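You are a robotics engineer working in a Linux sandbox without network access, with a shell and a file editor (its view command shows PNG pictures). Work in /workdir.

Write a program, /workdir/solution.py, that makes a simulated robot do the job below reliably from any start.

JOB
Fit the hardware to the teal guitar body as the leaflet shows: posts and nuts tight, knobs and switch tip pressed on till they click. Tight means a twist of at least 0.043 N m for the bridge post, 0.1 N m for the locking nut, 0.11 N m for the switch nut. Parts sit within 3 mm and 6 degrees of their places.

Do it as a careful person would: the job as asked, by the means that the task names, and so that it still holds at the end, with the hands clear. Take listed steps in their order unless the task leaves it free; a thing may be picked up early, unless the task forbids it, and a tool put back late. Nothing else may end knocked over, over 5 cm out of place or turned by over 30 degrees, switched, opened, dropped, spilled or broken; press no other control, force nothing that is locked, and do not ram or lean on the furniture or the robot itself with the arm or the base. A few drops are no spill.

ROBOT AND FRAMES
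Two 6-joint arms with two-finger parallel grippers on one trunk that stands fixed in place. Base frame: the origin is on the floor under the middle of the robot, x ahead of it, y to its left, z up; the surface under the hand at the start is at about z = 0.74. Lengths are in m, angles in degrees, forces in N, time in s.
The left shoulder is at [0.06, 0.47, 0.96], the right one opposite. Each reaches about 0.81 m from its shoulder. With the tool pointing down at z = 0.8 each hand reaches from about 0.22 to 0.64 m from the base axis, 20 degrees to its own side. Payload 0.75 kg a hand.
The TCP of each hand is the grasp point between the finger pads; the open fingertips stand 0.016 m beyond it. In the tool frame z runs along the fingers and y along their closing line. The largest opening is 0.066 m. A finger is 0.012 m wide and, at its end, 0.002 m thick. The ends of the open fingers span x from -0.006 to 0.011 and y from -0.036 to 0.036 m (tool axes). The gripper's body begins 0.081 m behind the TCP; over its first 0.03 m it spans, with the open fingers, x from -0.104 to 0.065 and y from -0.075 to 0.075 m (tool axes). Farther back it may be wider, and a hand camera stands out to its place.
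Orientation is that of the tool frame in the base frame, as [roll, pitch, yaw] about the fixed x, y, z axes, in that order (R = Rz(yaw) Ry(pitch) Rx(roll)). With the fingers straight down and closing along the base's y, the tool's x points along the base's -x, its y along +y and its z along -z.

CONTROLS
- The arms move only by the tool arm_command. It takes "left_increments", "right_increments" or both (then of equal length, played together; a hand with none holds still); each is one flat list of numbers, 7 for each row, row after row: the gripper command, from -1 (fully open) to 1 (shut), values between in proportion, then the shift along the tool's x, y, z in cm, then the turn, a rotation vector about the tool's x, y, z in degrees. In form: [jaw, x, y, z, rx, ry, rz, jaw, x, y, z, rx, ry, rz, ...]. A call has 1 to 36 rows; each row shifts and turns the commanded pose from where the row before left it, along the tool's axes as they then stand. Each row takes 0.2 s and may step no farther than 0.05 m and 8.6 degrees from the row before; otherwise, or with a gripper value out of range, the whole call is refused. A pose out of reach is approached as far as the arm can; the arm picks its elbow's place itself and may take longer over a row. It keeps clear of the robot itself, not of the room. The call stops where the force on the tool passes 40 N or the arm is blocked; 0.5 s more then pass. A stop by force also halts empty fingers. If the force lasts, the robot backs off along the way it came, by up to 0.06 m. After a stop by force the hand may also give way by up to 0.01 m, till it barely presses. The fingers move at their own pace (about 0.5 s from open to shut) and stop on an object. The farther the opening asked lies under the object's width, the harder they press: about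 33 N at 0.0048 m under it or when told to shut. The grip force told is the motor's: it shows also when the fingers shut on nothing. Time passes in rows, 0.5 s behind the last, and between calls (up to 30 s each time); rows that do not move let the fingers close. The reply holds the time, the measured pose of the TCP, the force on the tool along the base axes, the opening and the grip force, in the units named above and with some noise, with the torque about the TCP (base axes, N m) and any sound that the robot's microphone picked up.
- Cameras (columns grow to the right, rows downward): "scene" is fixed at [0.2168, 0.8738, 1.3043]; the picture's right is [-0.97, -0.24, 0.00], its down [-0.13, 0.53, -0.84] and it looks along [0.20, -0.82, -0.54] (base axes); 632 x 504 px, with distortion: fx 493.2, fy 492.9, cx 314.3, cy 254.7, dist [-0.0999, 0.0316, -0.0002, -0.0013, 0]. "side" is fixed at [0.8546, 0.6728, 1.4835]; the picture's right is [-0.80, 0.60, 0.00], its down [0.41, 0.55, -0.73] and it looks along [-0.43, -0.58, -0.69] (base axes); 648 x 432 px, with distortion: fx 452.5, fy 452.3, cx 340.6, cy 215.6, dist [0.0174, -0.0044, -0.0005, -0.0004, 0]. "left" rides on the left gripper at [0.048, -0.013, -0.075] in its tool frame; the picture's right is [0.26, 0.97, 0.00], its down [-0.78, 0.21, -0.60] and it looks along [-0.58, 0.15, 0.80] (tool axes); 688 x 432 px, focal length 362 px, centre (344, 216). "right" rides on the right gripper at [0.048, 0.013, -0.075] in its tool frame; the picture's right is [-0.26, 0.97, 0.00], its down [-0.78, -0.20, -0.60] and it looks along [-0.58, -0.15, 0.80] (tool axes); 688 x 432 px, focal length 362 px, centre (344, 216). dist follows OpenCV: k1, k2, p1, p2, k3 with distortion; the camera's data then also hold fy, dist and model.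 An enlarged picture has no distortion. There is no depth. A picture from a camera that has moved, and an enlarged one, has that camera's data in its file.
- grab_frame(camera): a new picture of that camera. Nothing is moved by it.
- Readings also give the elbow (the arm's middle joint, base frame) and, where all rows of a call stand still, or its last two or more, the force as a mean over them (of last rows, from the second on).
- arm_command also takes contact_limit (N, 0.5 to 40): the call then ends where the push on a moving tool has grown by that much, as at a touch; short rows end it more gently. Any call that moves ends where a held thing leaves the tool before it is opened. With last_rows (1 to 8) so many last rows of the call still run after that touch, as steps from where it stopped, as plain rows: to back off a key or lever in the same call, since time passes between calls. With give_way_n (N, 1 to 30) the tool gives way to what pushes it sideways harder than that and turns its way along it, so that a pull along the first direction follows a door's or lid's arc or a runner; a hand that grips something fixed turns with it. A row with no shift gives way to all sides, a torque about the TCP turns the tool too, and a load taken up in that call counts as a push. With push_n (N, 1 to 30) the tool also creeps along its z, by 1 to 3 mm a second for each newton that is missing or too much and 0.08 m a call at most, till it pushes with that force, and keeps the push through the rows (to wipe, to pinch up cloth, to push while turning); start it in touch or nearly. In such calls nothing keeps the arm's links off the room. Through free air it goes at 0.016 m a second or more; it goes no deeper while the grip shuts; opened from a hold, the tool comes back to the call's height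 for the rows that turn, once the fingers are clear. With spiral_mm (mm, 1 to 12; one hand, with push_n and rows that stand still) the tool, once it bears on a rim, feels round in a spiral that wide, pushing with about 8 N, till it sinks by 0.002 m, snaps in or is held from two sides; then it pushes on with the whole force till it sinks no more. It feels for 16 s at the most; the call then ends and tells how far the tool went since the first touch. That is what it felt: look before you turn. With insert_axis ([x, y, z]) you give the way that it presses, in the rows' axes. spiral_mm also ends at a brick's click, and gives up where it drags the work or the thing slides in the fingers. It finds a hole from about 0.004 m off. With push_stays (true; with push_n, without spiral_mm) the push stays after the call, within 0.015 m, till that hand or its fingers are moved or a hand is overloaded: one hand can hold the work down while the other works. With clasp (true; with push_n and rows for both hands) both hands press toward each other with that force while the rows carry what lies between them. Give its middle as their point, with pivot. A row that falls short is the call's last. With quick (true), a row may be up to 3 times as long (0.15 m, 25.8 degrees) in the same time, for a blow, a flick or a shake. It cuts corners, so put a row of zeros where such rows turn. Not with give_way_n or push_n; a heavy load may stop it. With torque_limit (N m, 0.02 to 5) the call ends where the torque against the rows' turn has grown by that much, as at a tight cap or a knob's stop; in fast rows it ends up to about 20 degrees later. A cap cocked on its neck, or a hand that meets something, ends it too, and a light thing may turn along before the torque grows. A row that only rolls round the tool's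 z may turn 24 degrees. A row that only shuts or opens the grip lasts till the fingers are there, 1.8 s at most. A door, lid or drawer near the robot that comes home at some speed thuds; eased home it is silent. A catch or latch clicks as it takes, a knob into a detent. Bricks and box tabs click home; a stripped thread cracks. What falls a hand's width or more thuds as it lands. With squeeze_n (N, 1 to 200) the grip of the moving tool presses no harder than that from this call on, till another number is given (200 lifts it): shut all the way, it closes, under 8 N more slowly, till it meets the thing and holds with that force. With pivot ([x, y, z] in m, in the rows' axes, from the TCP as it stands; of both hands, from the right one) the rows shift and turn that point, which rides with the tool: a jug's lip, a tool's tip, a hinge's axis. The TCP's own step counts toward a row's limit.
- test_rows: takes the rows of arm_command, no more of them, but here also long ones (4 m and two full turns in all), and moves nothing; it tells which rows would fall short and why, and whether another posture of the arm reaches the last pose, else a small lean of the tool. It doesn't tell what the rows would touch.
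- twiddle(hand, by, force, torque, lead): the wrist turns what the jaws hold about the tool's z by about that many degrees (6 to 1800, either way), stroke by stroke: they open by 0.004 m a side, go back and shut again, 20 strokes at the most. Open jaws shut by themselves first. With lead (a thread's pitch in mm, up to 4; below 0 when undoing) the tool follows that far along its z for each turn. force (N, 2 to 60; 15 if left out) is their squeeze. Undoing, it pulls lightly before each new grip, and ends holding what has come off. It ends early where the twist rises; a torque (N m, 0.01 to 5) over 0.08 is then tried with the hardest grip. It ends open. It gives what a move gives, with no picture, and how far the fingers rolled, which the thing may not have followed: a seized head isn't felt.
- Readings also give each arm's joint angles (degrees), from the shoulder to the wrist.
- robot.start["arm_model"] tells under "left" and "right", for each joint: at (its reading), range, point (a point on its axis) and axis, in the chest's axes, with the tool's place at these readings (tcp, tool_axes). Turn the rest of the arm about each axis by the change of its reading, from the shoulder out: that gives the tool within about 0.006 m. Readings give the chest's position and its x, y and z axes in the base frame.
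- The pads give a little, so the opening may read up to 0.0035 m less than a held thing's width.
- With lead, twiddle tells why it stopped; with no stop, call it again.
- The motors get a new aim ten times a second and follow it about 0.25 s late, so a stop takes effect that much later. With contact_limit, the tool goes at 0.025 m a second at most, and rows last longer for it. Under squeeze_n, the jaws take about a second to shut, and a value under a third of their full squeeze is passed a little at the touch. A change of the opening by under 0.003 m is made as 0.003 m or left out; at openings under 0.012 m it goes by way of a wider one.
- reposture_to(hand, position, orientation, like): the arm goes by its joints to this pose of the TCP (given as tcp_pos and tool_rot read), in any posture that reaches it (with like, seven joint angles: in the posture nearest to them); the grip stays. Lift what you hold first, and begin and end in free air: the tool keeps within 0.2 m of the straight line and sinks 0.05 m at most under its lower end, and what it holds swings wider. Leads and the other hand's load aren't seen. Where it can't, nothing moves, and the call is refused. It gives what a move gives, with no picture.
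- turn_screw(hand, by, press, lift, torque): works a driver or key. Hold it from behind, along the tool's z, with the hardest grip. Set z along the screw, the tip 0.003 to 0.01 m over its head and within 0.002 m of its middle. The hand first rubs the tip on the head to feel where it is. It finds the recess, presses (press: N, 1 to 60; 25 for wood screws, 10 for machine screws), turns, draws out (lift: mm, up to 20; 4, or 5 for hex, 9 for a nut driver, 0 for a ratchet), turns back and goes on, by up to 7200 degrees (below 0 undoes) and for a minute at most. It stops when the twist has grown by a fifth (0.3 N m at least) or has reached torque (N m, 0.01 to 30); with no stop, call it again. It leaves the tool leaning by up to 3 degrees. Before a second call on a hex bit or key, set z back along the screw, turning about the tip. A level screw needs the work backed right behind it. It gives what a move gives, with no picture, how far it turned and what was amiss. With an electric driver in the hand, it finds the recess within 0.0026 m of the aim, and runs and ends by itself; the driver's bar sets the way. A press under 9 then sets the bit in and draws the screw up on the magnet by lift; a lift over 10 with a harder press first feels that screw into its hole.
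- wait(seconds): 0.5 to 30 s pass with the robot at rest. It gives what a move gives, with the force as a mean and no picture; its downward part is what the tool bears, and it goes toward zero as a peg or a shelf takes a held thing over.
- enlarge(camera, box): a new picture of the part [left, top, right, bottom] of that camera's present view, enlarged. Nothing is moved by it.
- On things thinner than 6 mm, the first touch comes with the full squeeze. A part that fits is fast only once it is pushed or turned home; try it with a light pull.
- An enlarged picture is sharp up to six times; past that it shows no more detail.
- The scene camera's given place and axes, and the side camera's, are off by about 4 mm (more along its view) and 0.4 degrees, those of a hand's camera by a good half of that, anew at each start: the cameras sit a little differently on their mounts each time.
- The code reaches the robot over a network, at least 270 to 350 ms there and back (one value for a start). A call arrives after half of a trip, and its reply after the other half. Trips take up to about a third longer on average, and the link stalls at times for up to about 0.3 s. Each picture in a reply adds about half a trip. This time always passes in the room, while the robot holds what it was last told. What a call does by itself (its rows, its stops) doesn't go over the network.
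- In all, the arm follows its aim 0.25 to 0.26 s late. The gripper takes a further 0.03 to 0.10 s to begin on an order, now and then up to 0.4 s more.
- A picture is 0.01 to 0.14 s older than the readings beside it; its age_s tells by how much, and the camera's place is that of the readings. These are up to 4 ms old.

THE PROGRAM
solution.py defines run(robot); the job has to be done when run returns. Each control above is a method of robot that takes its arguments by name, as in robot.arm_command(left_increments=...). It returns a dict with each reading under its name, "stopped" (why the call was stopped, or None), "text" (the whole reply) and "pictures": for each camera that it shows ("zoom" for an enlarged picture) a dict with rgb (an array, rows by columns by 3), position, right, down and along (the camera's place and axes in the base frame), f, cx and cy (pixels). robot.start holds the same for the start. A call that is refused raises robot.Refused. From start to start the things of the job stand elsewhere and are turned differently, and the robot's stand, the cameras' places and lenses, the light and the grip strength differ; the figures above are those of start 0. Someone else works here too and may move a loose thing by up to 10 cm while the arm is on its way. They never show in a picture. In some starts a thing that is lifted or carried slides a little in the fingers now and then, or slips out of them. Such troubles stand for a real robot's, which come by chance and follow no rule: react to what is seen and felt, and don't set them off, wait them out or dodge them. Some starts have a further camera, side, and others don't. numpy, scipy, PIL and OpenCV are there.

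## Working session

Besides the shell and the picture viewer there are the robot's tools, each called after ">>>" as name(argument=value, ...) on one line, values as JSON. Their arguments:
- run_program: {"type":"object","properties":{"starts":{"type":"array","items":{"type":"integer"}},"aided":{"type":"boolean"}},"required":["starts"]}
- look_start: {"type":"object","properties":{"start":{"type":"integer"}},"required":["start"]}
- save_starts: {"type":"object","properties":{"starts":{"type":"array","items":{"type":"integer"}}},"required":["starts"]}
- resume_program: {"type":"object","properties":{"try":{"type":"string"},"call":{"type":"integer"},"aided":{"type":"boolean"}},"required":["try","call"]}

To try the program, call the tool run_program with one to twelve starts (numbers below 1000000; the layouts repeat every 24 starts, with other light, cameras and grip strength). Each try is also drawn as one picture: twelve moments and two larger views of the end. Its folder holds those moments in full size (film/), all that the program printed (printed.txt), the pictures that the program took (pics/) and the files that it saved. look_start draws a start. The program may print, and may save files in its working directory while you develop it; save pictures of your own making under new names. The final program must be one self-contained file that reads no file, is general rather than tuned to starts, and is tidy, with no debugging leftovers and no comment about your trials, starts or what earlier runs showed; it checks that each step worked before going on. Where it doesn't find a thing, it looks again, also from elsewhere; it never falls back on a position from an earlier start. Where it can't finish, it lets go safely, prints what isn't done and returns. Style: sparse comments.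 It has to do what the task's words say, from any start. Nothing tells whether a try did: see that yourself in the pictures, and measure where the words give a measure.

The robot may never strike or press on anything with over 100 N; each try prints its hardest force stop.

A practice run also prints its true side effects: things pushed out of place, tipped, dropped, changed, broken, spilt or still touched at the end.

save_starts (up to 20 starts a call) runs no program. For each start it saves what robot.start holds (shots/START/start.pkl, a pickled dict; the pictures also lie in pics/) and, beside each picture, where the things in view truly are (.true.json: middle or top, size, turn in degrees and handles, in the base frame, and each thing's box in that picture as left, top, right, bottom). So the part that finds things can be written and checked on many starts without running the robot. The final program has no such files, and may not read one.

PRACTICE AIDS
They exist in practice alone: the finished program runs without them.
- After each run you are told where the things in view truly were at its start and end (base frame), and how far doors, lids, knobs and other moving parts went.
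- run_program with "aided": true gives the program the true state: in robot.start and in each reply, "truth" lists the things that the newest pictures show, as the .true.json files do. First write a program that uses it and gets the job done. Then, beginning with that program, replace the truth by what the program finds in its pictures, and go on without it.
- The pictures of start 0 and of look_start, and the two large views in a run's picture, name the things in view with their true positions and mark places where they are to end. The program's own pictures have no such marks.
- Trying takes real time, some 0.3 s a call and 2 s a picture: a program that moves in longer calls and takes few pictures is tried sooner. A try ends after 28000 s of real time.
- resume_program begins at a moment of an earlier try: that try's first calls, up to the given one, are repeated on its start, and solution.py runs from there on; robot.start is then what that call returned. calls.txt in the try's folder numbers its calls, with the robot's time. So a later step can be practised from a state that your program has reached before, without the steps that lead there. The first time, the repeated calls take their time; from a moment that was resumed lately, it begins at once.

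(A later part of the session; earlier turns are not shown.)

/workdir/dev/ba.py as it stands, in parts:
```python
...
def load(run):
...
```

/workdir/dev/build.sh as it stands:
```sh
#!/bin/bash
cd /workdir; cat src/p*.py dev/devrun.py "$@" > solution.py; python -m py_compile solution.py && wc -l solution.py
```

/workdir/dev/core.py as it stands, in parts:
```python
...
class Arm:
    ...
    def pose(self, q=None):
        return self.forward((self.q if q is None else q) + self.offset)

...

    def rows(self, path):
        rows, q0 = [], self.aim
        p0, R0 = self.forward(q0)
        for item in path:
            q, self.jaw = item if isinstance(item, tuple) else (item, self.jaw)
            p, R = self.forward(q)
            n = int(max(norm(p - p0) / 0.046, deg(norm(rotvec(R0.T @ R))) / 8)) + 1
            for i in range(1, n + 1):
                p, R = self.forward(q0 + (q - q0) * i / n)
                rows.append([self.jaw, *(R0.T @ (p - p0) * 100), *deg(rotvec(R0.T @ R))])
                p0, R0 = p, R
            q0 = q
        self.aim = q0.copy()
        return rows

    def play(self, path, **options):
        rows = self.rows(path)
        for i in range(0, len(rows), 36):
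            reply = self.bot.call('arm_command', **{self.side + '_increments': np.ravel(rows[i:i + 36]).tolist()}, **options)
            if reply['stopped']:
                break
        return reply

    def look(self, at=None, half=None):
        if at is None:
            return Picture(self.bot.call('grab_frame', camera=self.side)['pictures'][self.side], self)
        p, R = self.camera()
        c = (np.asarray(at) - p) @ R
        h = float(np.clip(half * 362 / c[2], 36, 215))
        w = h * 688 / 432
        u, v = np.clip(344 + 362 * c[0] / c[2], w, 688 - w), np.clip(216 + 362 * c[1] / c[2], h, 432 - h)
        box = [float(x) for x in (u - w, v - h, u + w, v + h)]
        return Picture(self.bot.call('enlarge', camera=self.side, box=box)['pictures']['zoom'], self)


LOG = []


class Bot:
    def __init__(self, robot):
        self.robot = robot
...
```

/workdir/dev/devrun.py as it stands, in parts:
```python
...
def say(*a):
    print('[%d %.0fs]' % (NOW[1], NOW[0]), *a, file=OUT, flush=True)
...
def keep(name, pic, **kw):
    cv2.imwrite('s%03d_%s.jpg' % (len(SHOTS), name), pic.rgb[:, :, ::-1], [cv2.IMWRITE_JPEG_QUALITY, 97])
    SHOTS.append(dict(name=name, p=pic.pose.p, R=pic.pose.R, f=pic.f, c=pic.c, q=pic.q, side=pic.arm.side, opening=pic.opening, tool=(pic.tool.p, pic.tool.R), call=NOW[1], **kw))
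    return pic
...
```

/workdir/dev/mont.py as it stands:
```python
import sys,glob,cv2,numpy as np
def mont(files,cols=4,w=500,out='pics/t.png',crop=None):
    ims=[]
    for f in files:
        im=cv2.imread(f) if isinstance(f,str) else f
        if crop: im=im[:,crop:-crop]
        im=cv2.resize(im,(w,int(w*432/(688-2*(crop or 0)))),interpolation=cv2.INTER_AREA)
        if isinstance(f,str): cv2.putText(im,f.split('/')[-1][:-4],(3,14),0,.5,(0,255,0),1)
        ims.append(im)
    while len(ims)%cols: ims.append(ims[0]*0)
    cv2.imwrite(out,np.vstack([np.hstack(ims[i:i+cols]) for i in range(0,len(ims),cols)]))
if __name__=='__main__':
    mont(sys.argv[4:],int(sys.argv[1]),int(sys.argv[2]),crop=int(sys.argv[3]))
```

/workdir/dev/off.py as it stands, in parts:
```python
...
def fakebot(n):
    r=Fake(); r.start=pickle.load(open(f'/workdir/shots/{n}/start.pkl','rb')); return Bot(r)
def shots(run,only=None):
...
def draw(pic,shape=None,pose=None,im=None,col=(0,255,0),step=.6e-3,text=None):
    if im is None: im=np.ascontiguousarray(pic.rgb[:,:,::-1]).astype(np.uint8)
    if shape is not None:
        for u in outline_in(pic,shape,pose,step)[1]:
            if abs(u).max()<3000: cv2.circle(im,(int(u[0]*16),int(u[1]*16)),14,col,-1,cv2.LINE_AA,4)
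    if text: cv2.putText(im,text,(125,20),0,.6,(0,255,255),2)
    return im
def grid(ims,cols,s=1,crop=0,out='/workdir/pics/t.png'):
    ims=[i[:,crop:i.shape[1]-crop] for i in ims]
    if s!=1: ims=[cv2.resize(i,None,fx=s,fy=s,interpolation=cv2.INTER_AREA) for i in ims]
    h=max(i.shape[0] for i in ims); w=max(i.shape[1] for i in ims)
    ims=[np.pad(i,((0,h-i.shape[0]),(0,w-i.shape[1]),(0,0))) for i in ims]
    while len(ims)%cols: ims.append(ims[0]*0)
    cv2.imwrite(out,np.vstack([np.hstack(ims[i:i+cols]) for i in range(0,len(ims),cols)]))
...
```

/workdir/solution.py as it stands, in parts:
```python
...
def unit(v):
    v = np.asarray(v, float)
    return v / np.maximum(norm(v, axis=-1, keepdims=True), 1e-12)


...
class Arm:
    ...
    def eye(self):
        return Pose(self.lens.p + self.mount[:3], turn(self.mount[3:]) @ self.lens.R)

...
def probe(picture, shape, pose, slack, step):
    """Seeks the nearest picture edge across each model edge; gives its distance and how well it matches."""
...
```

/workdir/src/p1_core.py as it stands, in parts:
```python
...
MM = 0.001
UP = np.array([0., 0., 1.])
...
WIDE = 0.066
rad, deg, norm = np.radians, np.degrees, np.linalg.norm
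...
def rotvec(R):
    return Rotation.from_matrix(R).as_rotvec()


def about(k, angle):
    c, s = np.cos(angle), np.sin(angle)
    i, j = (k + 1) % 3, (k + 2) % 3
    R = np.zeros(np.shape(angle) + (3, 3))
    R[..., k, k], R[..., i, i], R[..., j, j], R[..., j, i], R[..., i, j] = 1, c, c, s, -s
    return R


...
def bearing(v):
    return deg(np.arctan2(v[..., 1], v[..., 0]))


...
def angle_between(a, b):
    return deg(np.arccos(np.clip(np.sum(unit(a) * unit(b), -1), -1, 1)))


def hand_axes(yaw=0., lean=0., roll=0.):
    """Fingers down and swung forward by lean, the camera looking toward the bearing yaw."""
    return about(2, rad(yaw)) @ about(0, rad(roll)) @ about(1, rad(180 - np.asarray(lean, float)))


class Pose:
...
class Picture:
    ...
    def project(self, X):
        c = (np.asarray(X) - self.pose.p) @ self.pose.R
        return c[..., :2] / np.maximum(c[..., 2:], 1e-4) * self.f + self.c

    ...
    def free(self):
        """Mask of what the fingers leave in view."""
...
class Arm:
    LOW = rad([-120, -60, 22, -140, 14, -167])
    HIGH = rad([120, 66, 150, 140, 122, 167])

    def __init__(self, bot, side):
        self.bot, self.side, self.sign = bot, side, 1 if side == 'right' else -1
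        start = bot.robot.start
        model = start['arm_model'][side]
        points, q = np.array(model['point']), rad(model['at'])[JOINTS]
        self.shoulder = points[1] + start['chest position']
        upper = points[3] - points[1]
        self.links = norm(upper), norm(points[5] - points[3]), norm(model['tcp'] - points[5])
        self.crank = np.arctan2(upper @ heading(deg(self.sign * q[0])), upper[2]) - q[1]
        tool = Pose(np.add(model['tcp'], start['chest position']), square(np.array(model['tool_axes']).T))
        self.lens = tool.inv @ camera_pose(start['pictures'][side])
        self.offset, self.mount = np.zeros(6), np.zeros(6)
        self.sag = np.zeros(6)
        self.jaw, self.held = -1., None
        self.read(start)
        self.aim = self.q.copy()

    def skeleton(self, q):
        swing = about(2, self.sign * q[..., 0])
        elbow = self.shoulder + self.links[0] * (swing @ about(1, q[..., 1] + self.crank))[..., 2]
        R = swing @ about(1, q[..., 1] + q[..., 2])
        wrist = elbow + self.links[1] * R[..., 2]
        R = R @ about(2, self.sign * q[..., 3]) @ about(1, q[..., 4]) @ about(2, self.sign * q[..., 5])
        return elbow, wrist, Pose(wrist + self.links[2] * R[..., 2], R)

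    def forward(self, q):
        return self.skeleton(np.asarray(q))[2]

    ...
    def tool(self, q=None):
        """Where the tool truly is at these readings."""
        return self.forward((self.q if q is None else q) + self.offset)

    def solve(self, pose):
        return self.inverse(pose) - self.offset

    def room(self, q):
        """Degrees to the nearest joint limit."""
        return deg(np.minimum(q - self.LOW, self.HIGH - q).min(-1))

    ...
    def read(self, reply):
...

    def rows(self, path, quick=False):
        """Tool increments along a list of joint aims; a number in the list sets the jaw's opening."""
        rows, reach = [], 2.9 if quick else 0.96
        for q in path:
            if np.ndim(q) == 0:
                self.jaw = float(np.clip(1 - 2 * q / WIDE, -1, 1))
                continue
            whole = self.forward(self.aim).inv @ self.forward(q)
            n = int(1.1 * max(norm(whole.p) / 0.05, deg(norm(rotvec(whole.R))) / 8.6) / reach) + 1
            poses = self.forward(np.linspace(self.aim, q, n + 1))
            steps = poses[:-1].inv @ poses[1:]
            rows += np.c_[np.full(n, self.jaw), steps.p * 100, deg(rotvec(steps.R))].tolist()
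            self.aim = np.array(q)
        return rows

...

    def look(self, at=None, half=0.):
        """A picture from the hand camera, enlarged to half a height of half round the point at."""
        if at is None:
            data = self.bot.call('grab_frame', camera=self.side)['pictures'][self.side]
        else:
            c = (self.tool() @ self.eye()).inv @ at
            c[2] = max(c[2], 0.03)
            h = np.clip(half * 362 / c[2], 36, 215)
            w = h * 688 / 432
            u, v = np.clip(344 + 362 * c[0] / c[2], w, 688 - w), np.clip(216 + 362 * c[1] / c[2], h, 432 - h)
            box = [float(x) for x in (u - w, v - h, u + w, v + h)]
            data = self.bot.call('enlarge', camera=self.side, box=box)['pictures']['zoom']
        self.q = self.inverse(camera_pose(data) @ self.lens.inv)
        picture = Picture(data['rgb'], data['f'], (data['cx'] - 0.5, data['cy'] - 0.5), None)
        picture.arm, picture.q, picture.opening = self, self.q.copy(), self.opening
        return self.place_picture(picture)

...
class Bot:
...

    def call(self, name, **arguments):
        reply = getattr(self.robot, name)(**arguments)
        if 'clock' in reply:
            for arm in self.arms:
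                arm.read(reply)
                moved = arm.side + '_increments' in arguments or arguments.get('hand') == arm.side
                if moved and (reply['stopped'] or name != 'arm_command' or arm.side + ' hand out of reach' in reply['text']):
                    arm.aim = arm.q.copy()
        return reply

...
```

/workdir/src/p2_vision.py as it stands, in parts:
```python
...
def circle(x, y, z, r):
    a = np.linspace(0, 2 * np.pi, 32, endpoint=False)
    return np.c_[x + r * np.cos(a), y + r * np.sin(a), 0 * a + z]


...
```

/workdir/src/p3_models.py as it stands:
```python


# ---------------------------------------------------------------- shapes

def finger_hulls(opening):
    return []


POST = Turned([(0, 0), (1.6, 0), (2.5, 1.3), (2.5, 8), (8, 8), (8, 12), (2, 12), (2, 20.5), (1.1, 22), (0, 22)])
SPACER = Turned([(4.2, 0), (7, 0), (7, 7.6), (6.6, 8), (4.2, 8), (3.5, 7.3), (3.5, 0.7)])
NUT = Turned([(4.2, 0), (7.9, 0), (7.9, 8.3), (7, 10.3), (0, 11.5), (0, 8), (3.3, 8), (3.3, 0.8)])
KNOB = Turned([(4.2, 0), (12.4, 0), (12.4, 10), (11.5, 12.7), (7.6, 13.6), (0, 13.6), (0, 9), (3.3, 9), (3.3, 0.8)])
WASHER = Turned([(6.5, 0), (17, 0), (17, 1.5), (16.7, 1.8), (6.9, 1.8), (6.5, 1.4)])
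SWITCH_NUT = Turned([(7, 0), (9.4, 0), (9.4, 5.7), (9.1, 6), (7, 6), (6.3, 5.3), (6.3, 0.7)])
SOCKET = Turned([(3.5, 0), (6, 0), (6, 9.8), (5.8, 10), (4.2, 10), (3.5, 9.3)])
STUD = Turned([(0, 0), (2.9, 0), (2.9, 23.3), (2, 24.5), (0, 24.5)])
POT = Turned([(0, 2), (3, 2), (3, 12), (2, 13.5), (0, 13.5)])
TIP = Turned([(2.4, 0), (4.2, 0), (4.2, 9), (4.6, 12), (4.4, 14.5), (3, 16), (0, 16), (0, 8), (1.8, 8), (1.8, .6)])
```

View /workdir/pics/t.png

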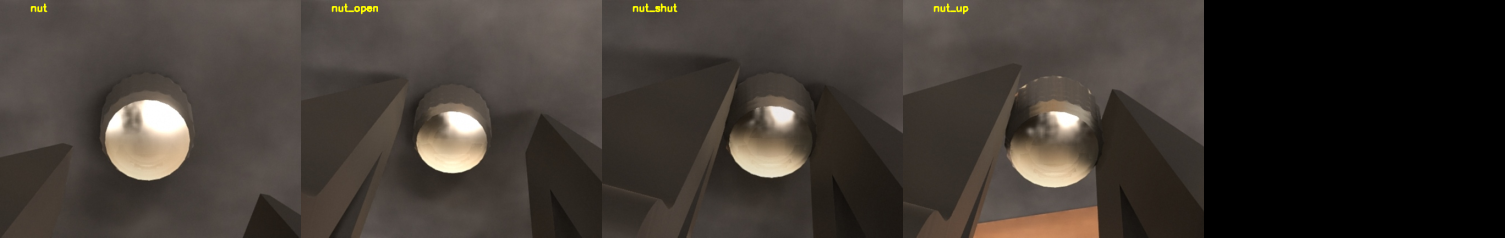

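```bash
cd /workdir; cat > /tmp/a.py <<'E'
exec(open('/workdir/dev/off.py').read())
for run in ('011','012'):
    L=pickle.load(open(f'runs/{run}_start18/log.pkl','rb'))
    pq=None;pa=None
    for l in L:
        if l['name']!='arm_command': continue
        q=l['qs'][0];a=l['aims'][0]
        if pq is not None and abs(a-pa).max()>1e-4 and not 65<l['n']<78: print(l['n'],'q',deg(q).round(0).astype(int),'da',deg(a-pa),'lag',deg(a-q),len(l['kw']['left_increments'])//7)
        pq,pa=q,a
E
python /tmp/a.py; python - <<'E'
exec(open('/workdir/dev/off.py').read())
S=shots('/workdir/runs/012_start18')
ims=[]
for p in S[:4]:
    im=np.clip((p.rgb[:,:,::-1]/255.)**0.6*255,0,255).astype(np.uint8).copy()
    side=abs(p.tool.R[:,0]@p.pose.axis)<.5
    for a in range(-120,121,20):
        for z in range(-220,21,20):
            X=np.array([a,0,z] if side else [0,a,z])*MM
            u=p.project(p.tool@X); cv2.circle(im,(int(u[0]),int(u[1])),2,(0,0,255) if a==0 or z%100==0 else (0,255,0),-1)
    ims.append(im)
grid(ims,2)
E
```

```text
19 q [23 53 56  0 71  1] da [ -1.38  34.07 -40.1    0.03   6.02  -1.35] lag [-0.37 -0.22 -1.49  0.07  1.01 -0.24] 9
21 q [23 55 54  0 71  1] da [ 0.04  1.66 -1.44  0.02 -1.27  0.13] lag [-0.31 -0.97 -0.36 -0.   -0.26  0.01] 4
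22 q [23 56 56  0 69  1] da [ 0.03  0.62  2.41 -0.03 -1.78  0.84] lag [-0.25 -0.59 -0.24 -0.03 -0.07  0.37] 4
26 q [23 51 55  0 74  2] da [-0.03 -5.13 -1.31 -0.07  4.88  0.45] lag [-0.23 -1.32 -0.3   0.01  0.06  0.33] 4
28 q [49 61 25 -1 93  2] da [ 26.47  11.97 -30.3    0.05  19.85   0.06] lag [ 0.3   1.26 -1.51  0.56  0.21  0.3 ] 10
30 q [49 60 34  0 86  2] da [-0.85 -0.63  7.3   0.54 -5.87 -0.87] lag [-0.28  1.07 -2.23  0.78  1.12 -0.1 ] 4
31 q [49 61 31  0 87  2] da [ 0.04  0.42 -0.9   0.16 -0.82  0.88] lag [-0.21  0.49 -0.53  0.82 -0.    0.2 ] 4
32 q [49 62 30  0 89  2] da [0.   0.   0.   0.36 1.77 0.  ] lag [-0.21 -0.23  0.56  0.89 -0.32  0.06] 2
34 q [49 62 31  0 88  2] da [-0.    0.07  0.44  0.   -0.51 -0.01] lag [-0.2  -0.14  0.3   0.9  -0.23  0.  ] 4
35 q [49 62 31  0 88  2] da [ 0.    0.08  0.41  0.   -0.49 -0.01] lag [-0.21 -0.08  0.54  0.9  -0.19 -0.01] 4
36 q [49 62 31  0 88  2] da [ 0.    0.09  0.39  0.   -0.48 -0.01] lag [-0.22 -0.05  0.92  0.9  -0.51 -0.02] 4
37 q [49 62 31  0 87  2] da [ 0.    0.11  0.36  0.   -0.47 -0.01] lag [-0.2   0.01  0.88  0.91 -0.35 -0.02] 4
38 q [49 62 31  0 87  2] da [ 0.    0.12  0.34  0.   -0.46 -0.01] lag [-0.2  -0.01  0.92  0.91 -0.53 -0.03] 4
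46 q [49 63 23  1 95  2] da [-0.06  0.33 -8.92 -0.12  8.63  0.42] lag [-0.17 -0.49  0.7  -0.18 -0.5   0.29] 4
49 q [ 26  27 105   1  48   4] da [-22.26 -35.34  82.33  -0.48 -47.01   2.03] lag [-0.02  0.63  0.44 -0.68 -0.59  0.64] 11
51 q [ 27  29 106   1  45   4] da [ 0.81  2.49  0.47 -0.57 -3.19  0.23] lag [ 0.43  0.49  0.07 -0.87 -0.01  0.62] 4
52 q [ 27  31 106   0  43   5] da [-0.1   1.52 -0.03 -0.53 -1.51  0.05] lag [ 0.23  0.23 -0.02 -0.63  0.12  0.39] 4
56 q [ 27  25 106   0  49   4] da [ 0.14 -6.59 -1.48  0.04  6.23  0.16] lag [ 0.37 -0.81 -0.89 -0.84  0.23  0.73] 4
58 q [46 38 74  0 68  4] da [ 19.49  13.99 -32.09  -0.13  19.84  -1.09] lag [ 0.18  0.82 -1.1  -0.35  0.77 -0.03] 9
60 q [46 39 74  0 66  4] da [-0.88  1.25  1.34  0.57 -2.57 -0.06] lag [-0.23  0.47 -0.27 -0.3   0.38 -0.06] 4
61 q [46 40 75  0 65  4] da [ 0.8   0.77  0.84 -0.09 -1.55 -0.  ] lag [ 0.56  0.41  0.05 -0.3   0.1  -0.09] 4
62 q [46 40 75  0 66  4] da [0.   0.   0.   0.48 0.85 0.  ] lag [ 0.52  0.31 -0.01 -0.15 -0.11  0.07] 2
63 q [46 40 75  1 65  4] da [ 0.    0.    0.    0.   -1.36  0.  ] lag [ 0.53  0.24 -0.21 -0.37 -0.08  0.27] 2
64 q [46 40 75  0 65  4] da [ 0.    0.    0.   -0.44  0.64  0.  ] lag [ 0.52  0.23 -0.23 -0.7   0.47  0.29] 2
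80 q [45 38 74  0 67  3] da [-0.66 -7.08 -2.84 -0.28  6.92 -0.79] lag [ 0.39 -1.09 -0.82 -0.37  0.24 -0.04] 5
4 q [ 25  -5 106  -1  78 -47] da [ -35.75  -21.22   37.75   -0.81  -19.96 -107.64] lag [-0.44 -1.57  0.08  0.   -0.19 -0.61] 13
7 q [ 25  -4 107   1  78  43] da [-0.08  1.61  0.27  1.89 -0.17 90.52] lag [-0.37 -0.26 -0.22  0.04 -0.05  0.22] 16
11 q [23 55 51 -1 73  1] da [ -1.56  58.29 -53.39  -2.2   -5.   -42.24] lag [-0.52 -1.72  1.95 -0.14 -0.87 -0.41] 11
13 q [23 55 54  1 71  1] da [-0.02  0.59  1.87  2.01 -2.58  0.13] lag [-0.51 -1.14  0.78  0.32 -0.65 -0.23] 4
14 q [23 56 54 -1 70  1] da [-0.02  0.72 -1.27 -1.88 -0.78  0.8 ] lag [-0.37 -0.95 -0.44 -0.27 -0.33  0.48] 4
15 q [23 57 54  1 69  2] da [ 0.06  0.67 -0.14  1.83 -0.31  0.06] lag [-0.29 -1.01 -0.21  0.12 -0.35  0.14] 4
16 q [23 57 54 -1 69  2] da [ 0.    0.    0.   -1.81  0.64  0.  ] lag [-0.29 -1.05 -0.18 -0.09  0.1   0.11] 2
17 q [23 57 54  2 70  2] da [0.  0.  0.  2.6 0.  0. ] lag [-0.2  -1.03 -0.23 -0.13 -0.03  0.12] 2
18 q [23 57 54 -1 69  2] da [ 0.    0.    0.   -2.58 -0.72  0.  ] lag [-0.17 -1.05 -0.25 -0.21 -0.28  0.15] 2
19 q [23 57 54  2 69  2] da [0.   0.   0.   2.83 0.72 0.  ] lag [-0.16 -1.06 -0.22  0.23  0.22  0.12] 2
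20 q [23 57 54  0 70  2] da [ 0.    0.    0.   -2.34  0.    0.  ] lag [-0.16 -1.08 -0.24 -0.1  -0.17  0.12] 2
24 q [23 53 53 -1 74  2] da [-0.18 -5.03 -0.6  -0.97  4.39  0.13] lag [-0.29 -2.73 -0.02 -0.26 -0.36  0.18] 4
```

View /workdir/pics/t.png

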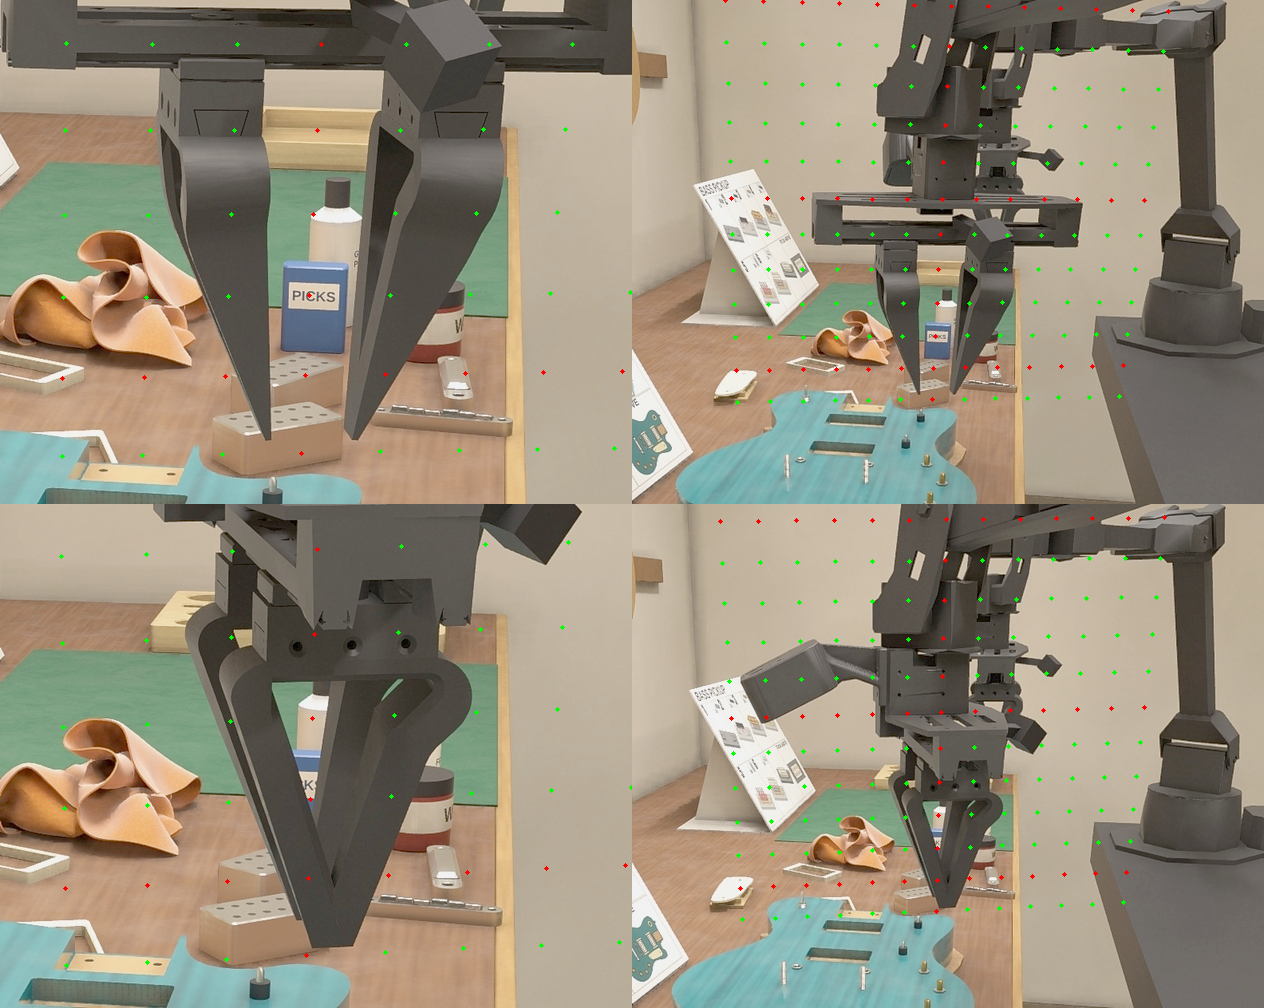

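```bash
cd /workdir
cat > /tmp/a.py <<'E'
exec(open('/workdir/dev/off.py').read())
from scipy.optimize import minimize
S=shots('/workdir/runs/011_start18')
P=[S[i] for i in (0,1,2,3,4,5,6,7)]
class Lines:
    def __init__(s,segs): s.segs=np.array(segs)*MM
    def edges(s,eye,step):
        t=np.linspace(.05,.95,25)[:,None,None]
        return (s.segs[:,0]+t*(s.segs[:,1]-s.segs[:,0])).reshape(-1,3), np.tile(unit(s.segs[:,1]-s.segs[:,0]),(25,1))
def sc(seg,slack,signs=(-1,1)):
    tot=0
    for p in P:
        for s in signs:
            g=np.array(seg)*[1,s,1]+[0,s*p.opening/2/MM,0]
            f=probe(p,Lines([g]),p.tool,slack*MM,1)
            if f: tot+=f[3].sum()
    return -tot
for name,x0,z1 in (('outer near',[8.3,1.4,19,11],-14),('inner far',[-1.7,0,-7,3],-14),('inner near',[8.3,0,19,3],-14)):
  for signs in ((-1,),(1,)):
    x=np.array(x0,float)
    for slack in (1.2,.6,.3,.15):
        r=minimize(lambda x:sc([[x[0],x[1],16.4],[x[2],x[3],z1]],slack,signs)+.3*np.sum((x-x0)[:2]**2),x,method='Nelder-Mead',options=dict(maxfev=150,initial_simplex=np.vstack([x,x+np.eye(4)*slack])))
        x=r.x
    print(name,signs,x,r.fun)
E
python /tmp/a.py; python - <<'E'
import pickle,json
for n in range(24):
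    t=json.load(open(f'/workdir/shots/{n}/pics/000_scene.true.json'))['things']
    print(n,[x['centre'][:2] for x in t if x['name']=='switch washer'],end='; ')
E
python dev/mont.py 2 688 0 runs/011_start18/s000* runs/011_start18/s003*
```

```text
outer near (-1,) [ 8.56  1.25 14.71 14.7 ] -142.08635737292508
outer near (1,) [ 7.38  3.83 14.64 13.63] -128.9492530840145
inner far (-1,) [ -1.69  -0.13 -12.48   3.  ] -133.10970485890965
inner far (1,) [ -2.24   0.1  -12.75   3.01] -148.36103658668006
inner near (-1,) [ 8.7   0.1  21.42  2.18] -89.18287367597522
inner near (1,) [ 8.34  0.62 18.04  5.28] -80.41287597031439
0 [[0.485, 0.314]]; 1 [[0.485, 0.314]]; 2 [[0.485, 0.314]]; 3 [[0.485, 0.314]]; 4 [[0.435, 0.264]]; 5 [[0.485, 0.264]]; 6 [[0.485, 0.264]]; 7 [[0.485, 0.314]]; 8 [[0.435, 0.264]]; 9 [[0.485, 0.364]]; 10 [[0.485, 0.314]]; 11 [[0.485, 0.314]]; 12 [[0.485, 0.314]]; 13 [[0.485, 0.314]]; 14 [[0.485, 0.264]]; 15 [[0.485, 0.214]]; 16 [[0.485, 0.314]]; 17 [[0.485, 0.364]]; 18 [[0.485, 0.214]]; 19 [[0.485, 0.314]]; 20 [[0.485, 0.214]]; 21 [[0.435, 0.214]]; 22 [[0.435, 0.264]]; 23 [[0.485, 0.364]]; 
```

```bash
cd /workdir; python - <<'E'
s=open('/tmp/a.py').read().split("for name,x0")[0]
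exec(s)
best=[]
for x1 in (13,14,15,16,17,18,19,20):
    x=np.array([1.3,11+(19-x1)*.7])
    for slack in (1.2,.6,.3,.15):
        r=minimize(lambda x:sc([[8.3,x[0],16.4],[x1,x[1],-14]],slack),x,method='Nelder-Mead',options=dict(maxfev=60,initial_simplex=np.vstack([x,x+np.eye(2)*slack]))); x=r.x
    print(x1,x,r.fun)
E
```

```text
13 [ 1.36 18.29] -204.989771371105
14 [ 1.54 15.8 ] -217.75829035485376
15 [ 1.56 14.1 ] -165.03361632085264
16 [ 1.59 12.08] -122.90326783247288
17 [2.02 8.39] -101.45867545709515
18 [1.33 5.61] -93.8366878144245
19 [-0.14  2.62] -110.13531822547074
20 [-0.13  2.44] -105.35215795568662
```

```bash
cd /workdir; python - <<'E'
s=open('/tmp/a.py').read().split("for name,x0")[0]
exec(s)
ims=[]
for i in (0,3,1,2):
    p=S[i]; im=np.clip((p.rgb[:,:,::-1]/255.)**0.5*255,0,255).astype(np.uint8).copy()
    for s in (-1,1):
        for seg,col in (([[8.3,1.5,16.4],[14,15.8,-14]],(0,0,255)),([[8.3,1.5,16.4],[19,12,-14]],(0,255,0)),([[-1.8,0,16.4],[-12.6,3,-14]],(255,0,0)),([[8.3,0,16.4],[19,3,-14]],(255,255,0))):
            draw(p,Lines([np.array(seg)*[1,s,1]+[0,s*p.opening/2/MM,0]]),p.tool,im,col)
    ims.append(im)
grid(ims,2)
E
```

```text
(no output)
```

View /workdir/pics/t.png

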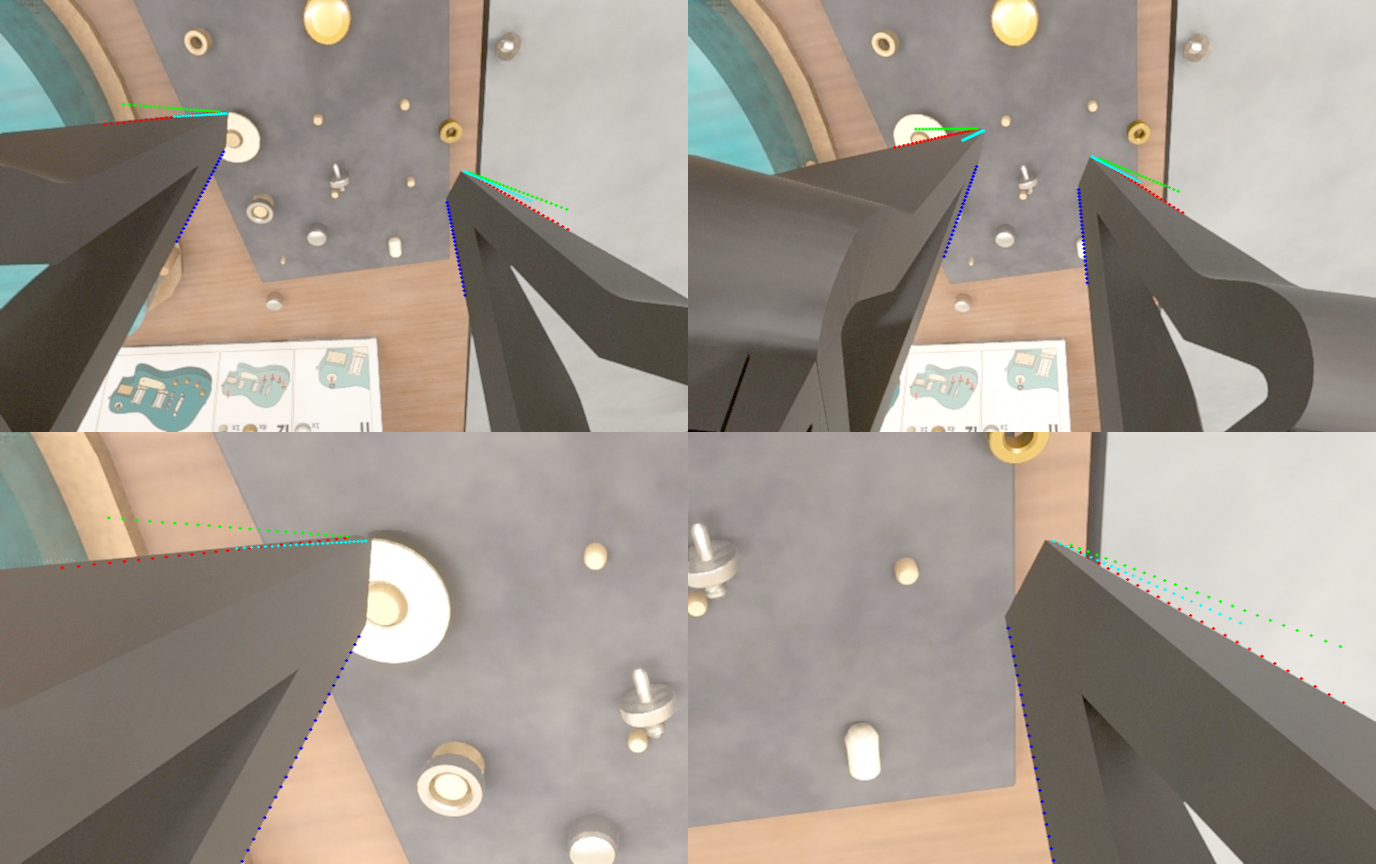

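```bash
cd /workdir; python - <<'E'
s=open('src/p1_core.py').read()
a=s.index("    def rows(self, path, quick=False):"); b=s.index("    def look(self, at=None")
s=s[:a]+'''    def rows(self, path):
        """Tool increments along a list of joint aims; a number in the list sets the jaw's opening."""
        rows = []
        for q in path:
            if np.ndim(q) == 0:
                self.jaw = float(np.clip(1 - 2 * q / WIDE, -1, 1))
                continue
            n = 1
            while True:
                poses = self.forward(np.linspace(self.aim, q, n + 1))
                steps = poses[:-1].inv @ poses[1:]
                if norm(steps.p, axis=1).max() < 0.049 and deg(norm(rotvec(steps.R), axis=1)).max() < 8.5:
                    break
                n += 1
            rows += np.c_[np.full(n, self.jaw), steps.p * 100, deg(rotvec(steps.R))].tolist()
            self.aim = np.array(q)
        return rows

    def play(self, path, **options):
        rows = self.rows(path)
        for i in range(0, len(rows), 36):
            reply = self.bot.call('arm_command', **{self.side + '_increments': np.ravel(rows[i:i + 36]).tolist()}, **options)
            if reply['stopped'] or self.side + ' hand out of reach' in reply['text']:
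                self.jaw = rows[i:i + 36][-1][0]
                self.adrift()
                break
        return reply

    def adrift(self):
        """The robot has set its own aim, which holds the arm where it is."""
        self.aim, self.goal, self.way = self.q.copy(), self.q.copy(), np.zeros(6)
        self.bias, self.synced = self.sag(self.q), False

    def sync(self):
        if not self.synced:
            aim = self.q - self.sag(self.q)
            pose = self.forward(aim)
            self.bot.call('reposture_to', hand=self.side, position=pose.p.tolist(), like=np.insert(deg(aim), 2, 0).tolist(),
                          orientation=Rotation.from_matrix(pose.R).as_euler('xyz', degrees=True).tolist())
            self.aim, self.goal, self.way = aim, self.q.copy(), np.zeros(6)
            self.bias, self.synced = np.zeros(6), True

    def sag(self, q):
        return rad([0, 3.2 * norm((self.skeleton(q)[1] - self.shoulder)[:2]), 0.3, 0, 0, 0])

    def move(self, goals, free=True, rest=1, **options):
        """Goes through joint goals, aiming ahead by each joint's sag and friction; free moves teach what is left."""
        path = []
        for goal in goals:
            if np.ndim(goal):
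                moving = abs(goal - self.goal) > rad(0.05)
                self.way = np.where(moving, np.sign(goal - self.goal), self.way)
                self.goal = np.where(moving, goal, self.goal)
                aim = goal = self.goal - self.sag(self.goal) + self.FRICTION * self.way + self.bias
            path.append(goal)
        reply = self.play(path + [aim] * rest, **options)
        if free:
            self.bias, self.goal = self.bias + self.goal - self.q, self.q.copy()
        return reply

    def grip(self, opening, **options):
        return self.play([opening, self.aim], **options)

'''+s[b:]
s=s.replace("""        self.sag = np.zeros(6)
""","").replace("""        self.read(start)
        self.aim = self.q.copy()
""","""        self.read(start)
        self.adrift()
""").replace("""    HIGH = rad([120, 66, 150, 140, 122, 167])
""","""    HIGH = rad([120, 66, 150, 140, 122, 167])
    FRICTION = rad([0.33, 0.72, 0.42, 0.17, 0.24, 0.35])
""")
a=s.index("    def call(self, name, **arguments):")
s=s[:a]+'''    def call(self, name, **arguments):
        reply = getattr(self.robot, name)(**arguments)
        if 'clock' in reply:
            for arm in self.arms:
                arm.read(reply)
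        return reply
'''
open('src/p1_core.py','w').write(s)
s=open('src/p3_models.py').read()
s=s.replace('''def finger_hulls(opening):
    return []
''','''PAD = np.array([3.3, 0, 16.4]) * MM


def blade(depth):
    """Corners of a finger's section at a depth from its end, in mm, for the finger on the tool's +y side."""
    return [(x, y, 16.4 - depth) for x in (-1.8 - 0.355 * depth, 8.3 + 0.19 * depth) for y in (0.09 * depth, 1.5 + 0.47 * depth)]


def both_fingers(points, opening):
    return [np.array(points) * MM * (1, side, 1) + (0, side * opening / 2, 0) for side in (-1, 1)]


def finger_hulls(opening):
    knuckle = [(x, y, z) for x, z in ((16, -28), (25, -40), (29, -46), (29, -56), (-24, -50), (0, -62)) for y in (4.5, 28)]
    return both_fingers(blade(-0.4) + blade(66), opening - 0.5 * MM) + both_fingers(knuckle, opening)
''')
open('src/p3_models.py','w').write(s)
E
cat > dev/x1.py <<'E'
def survey_poses(arm):
    n = 0
    for i, y in enumerate((0.02, 0.18, 0.34, 0.5)):
        for x in (0.29, 0.41, 0.53, 0.67)[::(-1) ** i]:
            target = np.array([x, -arm.sign * y, 0.75])
            out = (target - arm.shoulder)[:2]
            twist, roll = ((-45, 12), (0, -15), (45, 0), (20, 18), (-20, -10))[n % 5]
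            n += 1
            for lean in range(-20, 50, 5):
                R = hand_axes(bearing(out), lean, roll) @ about(2, rad(twist))
                spot = arm.lens @ (unit([0, -0.3, 1]) * (0.26 + 0.04 * (n % 3)))
                pose = Pose(target - R @ spot, R)
                q = arm.solve(pose)
                if arm.room(q) > 8 and pose.p[2] > 0.88:
                    yield q
                    break
def main(robot):
    bot = Bot(robot)
    for arm in bot.arms: arm.sync()
    for arm in bot.arms:
        arm.move([rad([5, -10, 95, 0, 85, 0])])
    for arm in bot.arms:
        for q in survey_poses(arm):
            arm.move([q], rest=2); say('miss', deg(q - arm.q))
            keep('wide', arm.look())
        arm.move([rad([5, -10, 95, 0, 85, 0])])
E
python - <<'E'
exec(open('/workdir/dev/off.py').read()); exec(open('/workdir/dev/x1.py').read())
b=fakebot(0)
for q in survey_poses(b.left): t=b.left.tool(q); print(deg(q).round(),t.p,angle_between(t.axis,-UP).round())
print(b.left.tool(rad([5, -10, 95, 0, 85, 0])).p)
S=shots('/workdir/runs/011_start18')
grid([(draw(p)*(.5+.5*p.free()[...,None])).astype(np.uint8) for p in (S[0],S[3],S[6],S[8])],2,.6)
E
```

```text
[ 76.  49.  36. -10. 107.  57.] [ 0.22 -0.03  0.94] 16.0
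[ 41.  34.  55.  15.  94. -10.] [0.41 0.1  0.99] 15.0
[ 42.  45.  49.   0.  76. -47.] [0.5  0.08 0.91] 10.0
[ 47.  55.  32. -21.  76. -10.] [0.54 0.05 0.92] 27.0
[22. 43. 39. 11. 88. 18.] [0.58 0.22 0.98] 14.0
[ 43.  53.  35. -11.  99.  55.] [0.49 0.12 0.91] 13.0
[ 30.  45.  44.  12. 114. -10.] [0.45 0.2  0.96] 25.0
[ 47.  23.  73.  -1. 105. -49.] [0.33 0.18 1.  ] 20.0
[ 46.  10. 110. -10.  84.   3.] [0.28 0.29 0.91] 27.0
[16. 25. 77.  8. 99. 13.] [0.44 0.34 0.96] 22.0
[ 31.  45.  36.  -9. 111.  59.] [0.51 0.23 0.98] 16.0
[ 3. 47. 46. 16. 84. -9.] [0.63 0.38 0.91] 16.0
[ -6.  38.  54.   0.  83. -48.] [0.61 0.52 0.95] 5.0
[ 11.  40.  45. -14. 114.  -7.] [0.53 0.43 0.99] 23.0
[-10.  22.  89.   8.  90.  12.] [0.44 0.51 0.92] 22.0
[ 13.   7. 108.  -4.  88.  68.] [0.35 0.42 0.94] 23.0
[0.4  0.44 1.1 ]
```

View /workdir/pics/t.png

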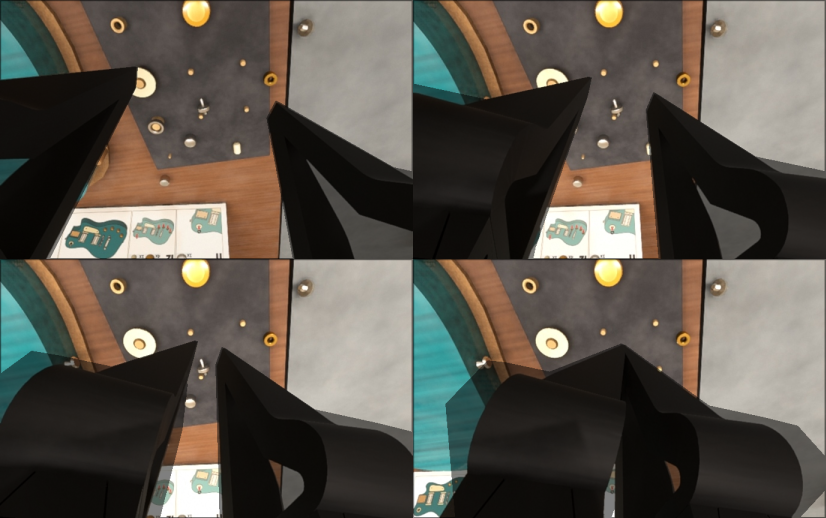

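```bash
cd /workdir; dev/build.sh dev/x1.py
```

```text
611 solution.py
```

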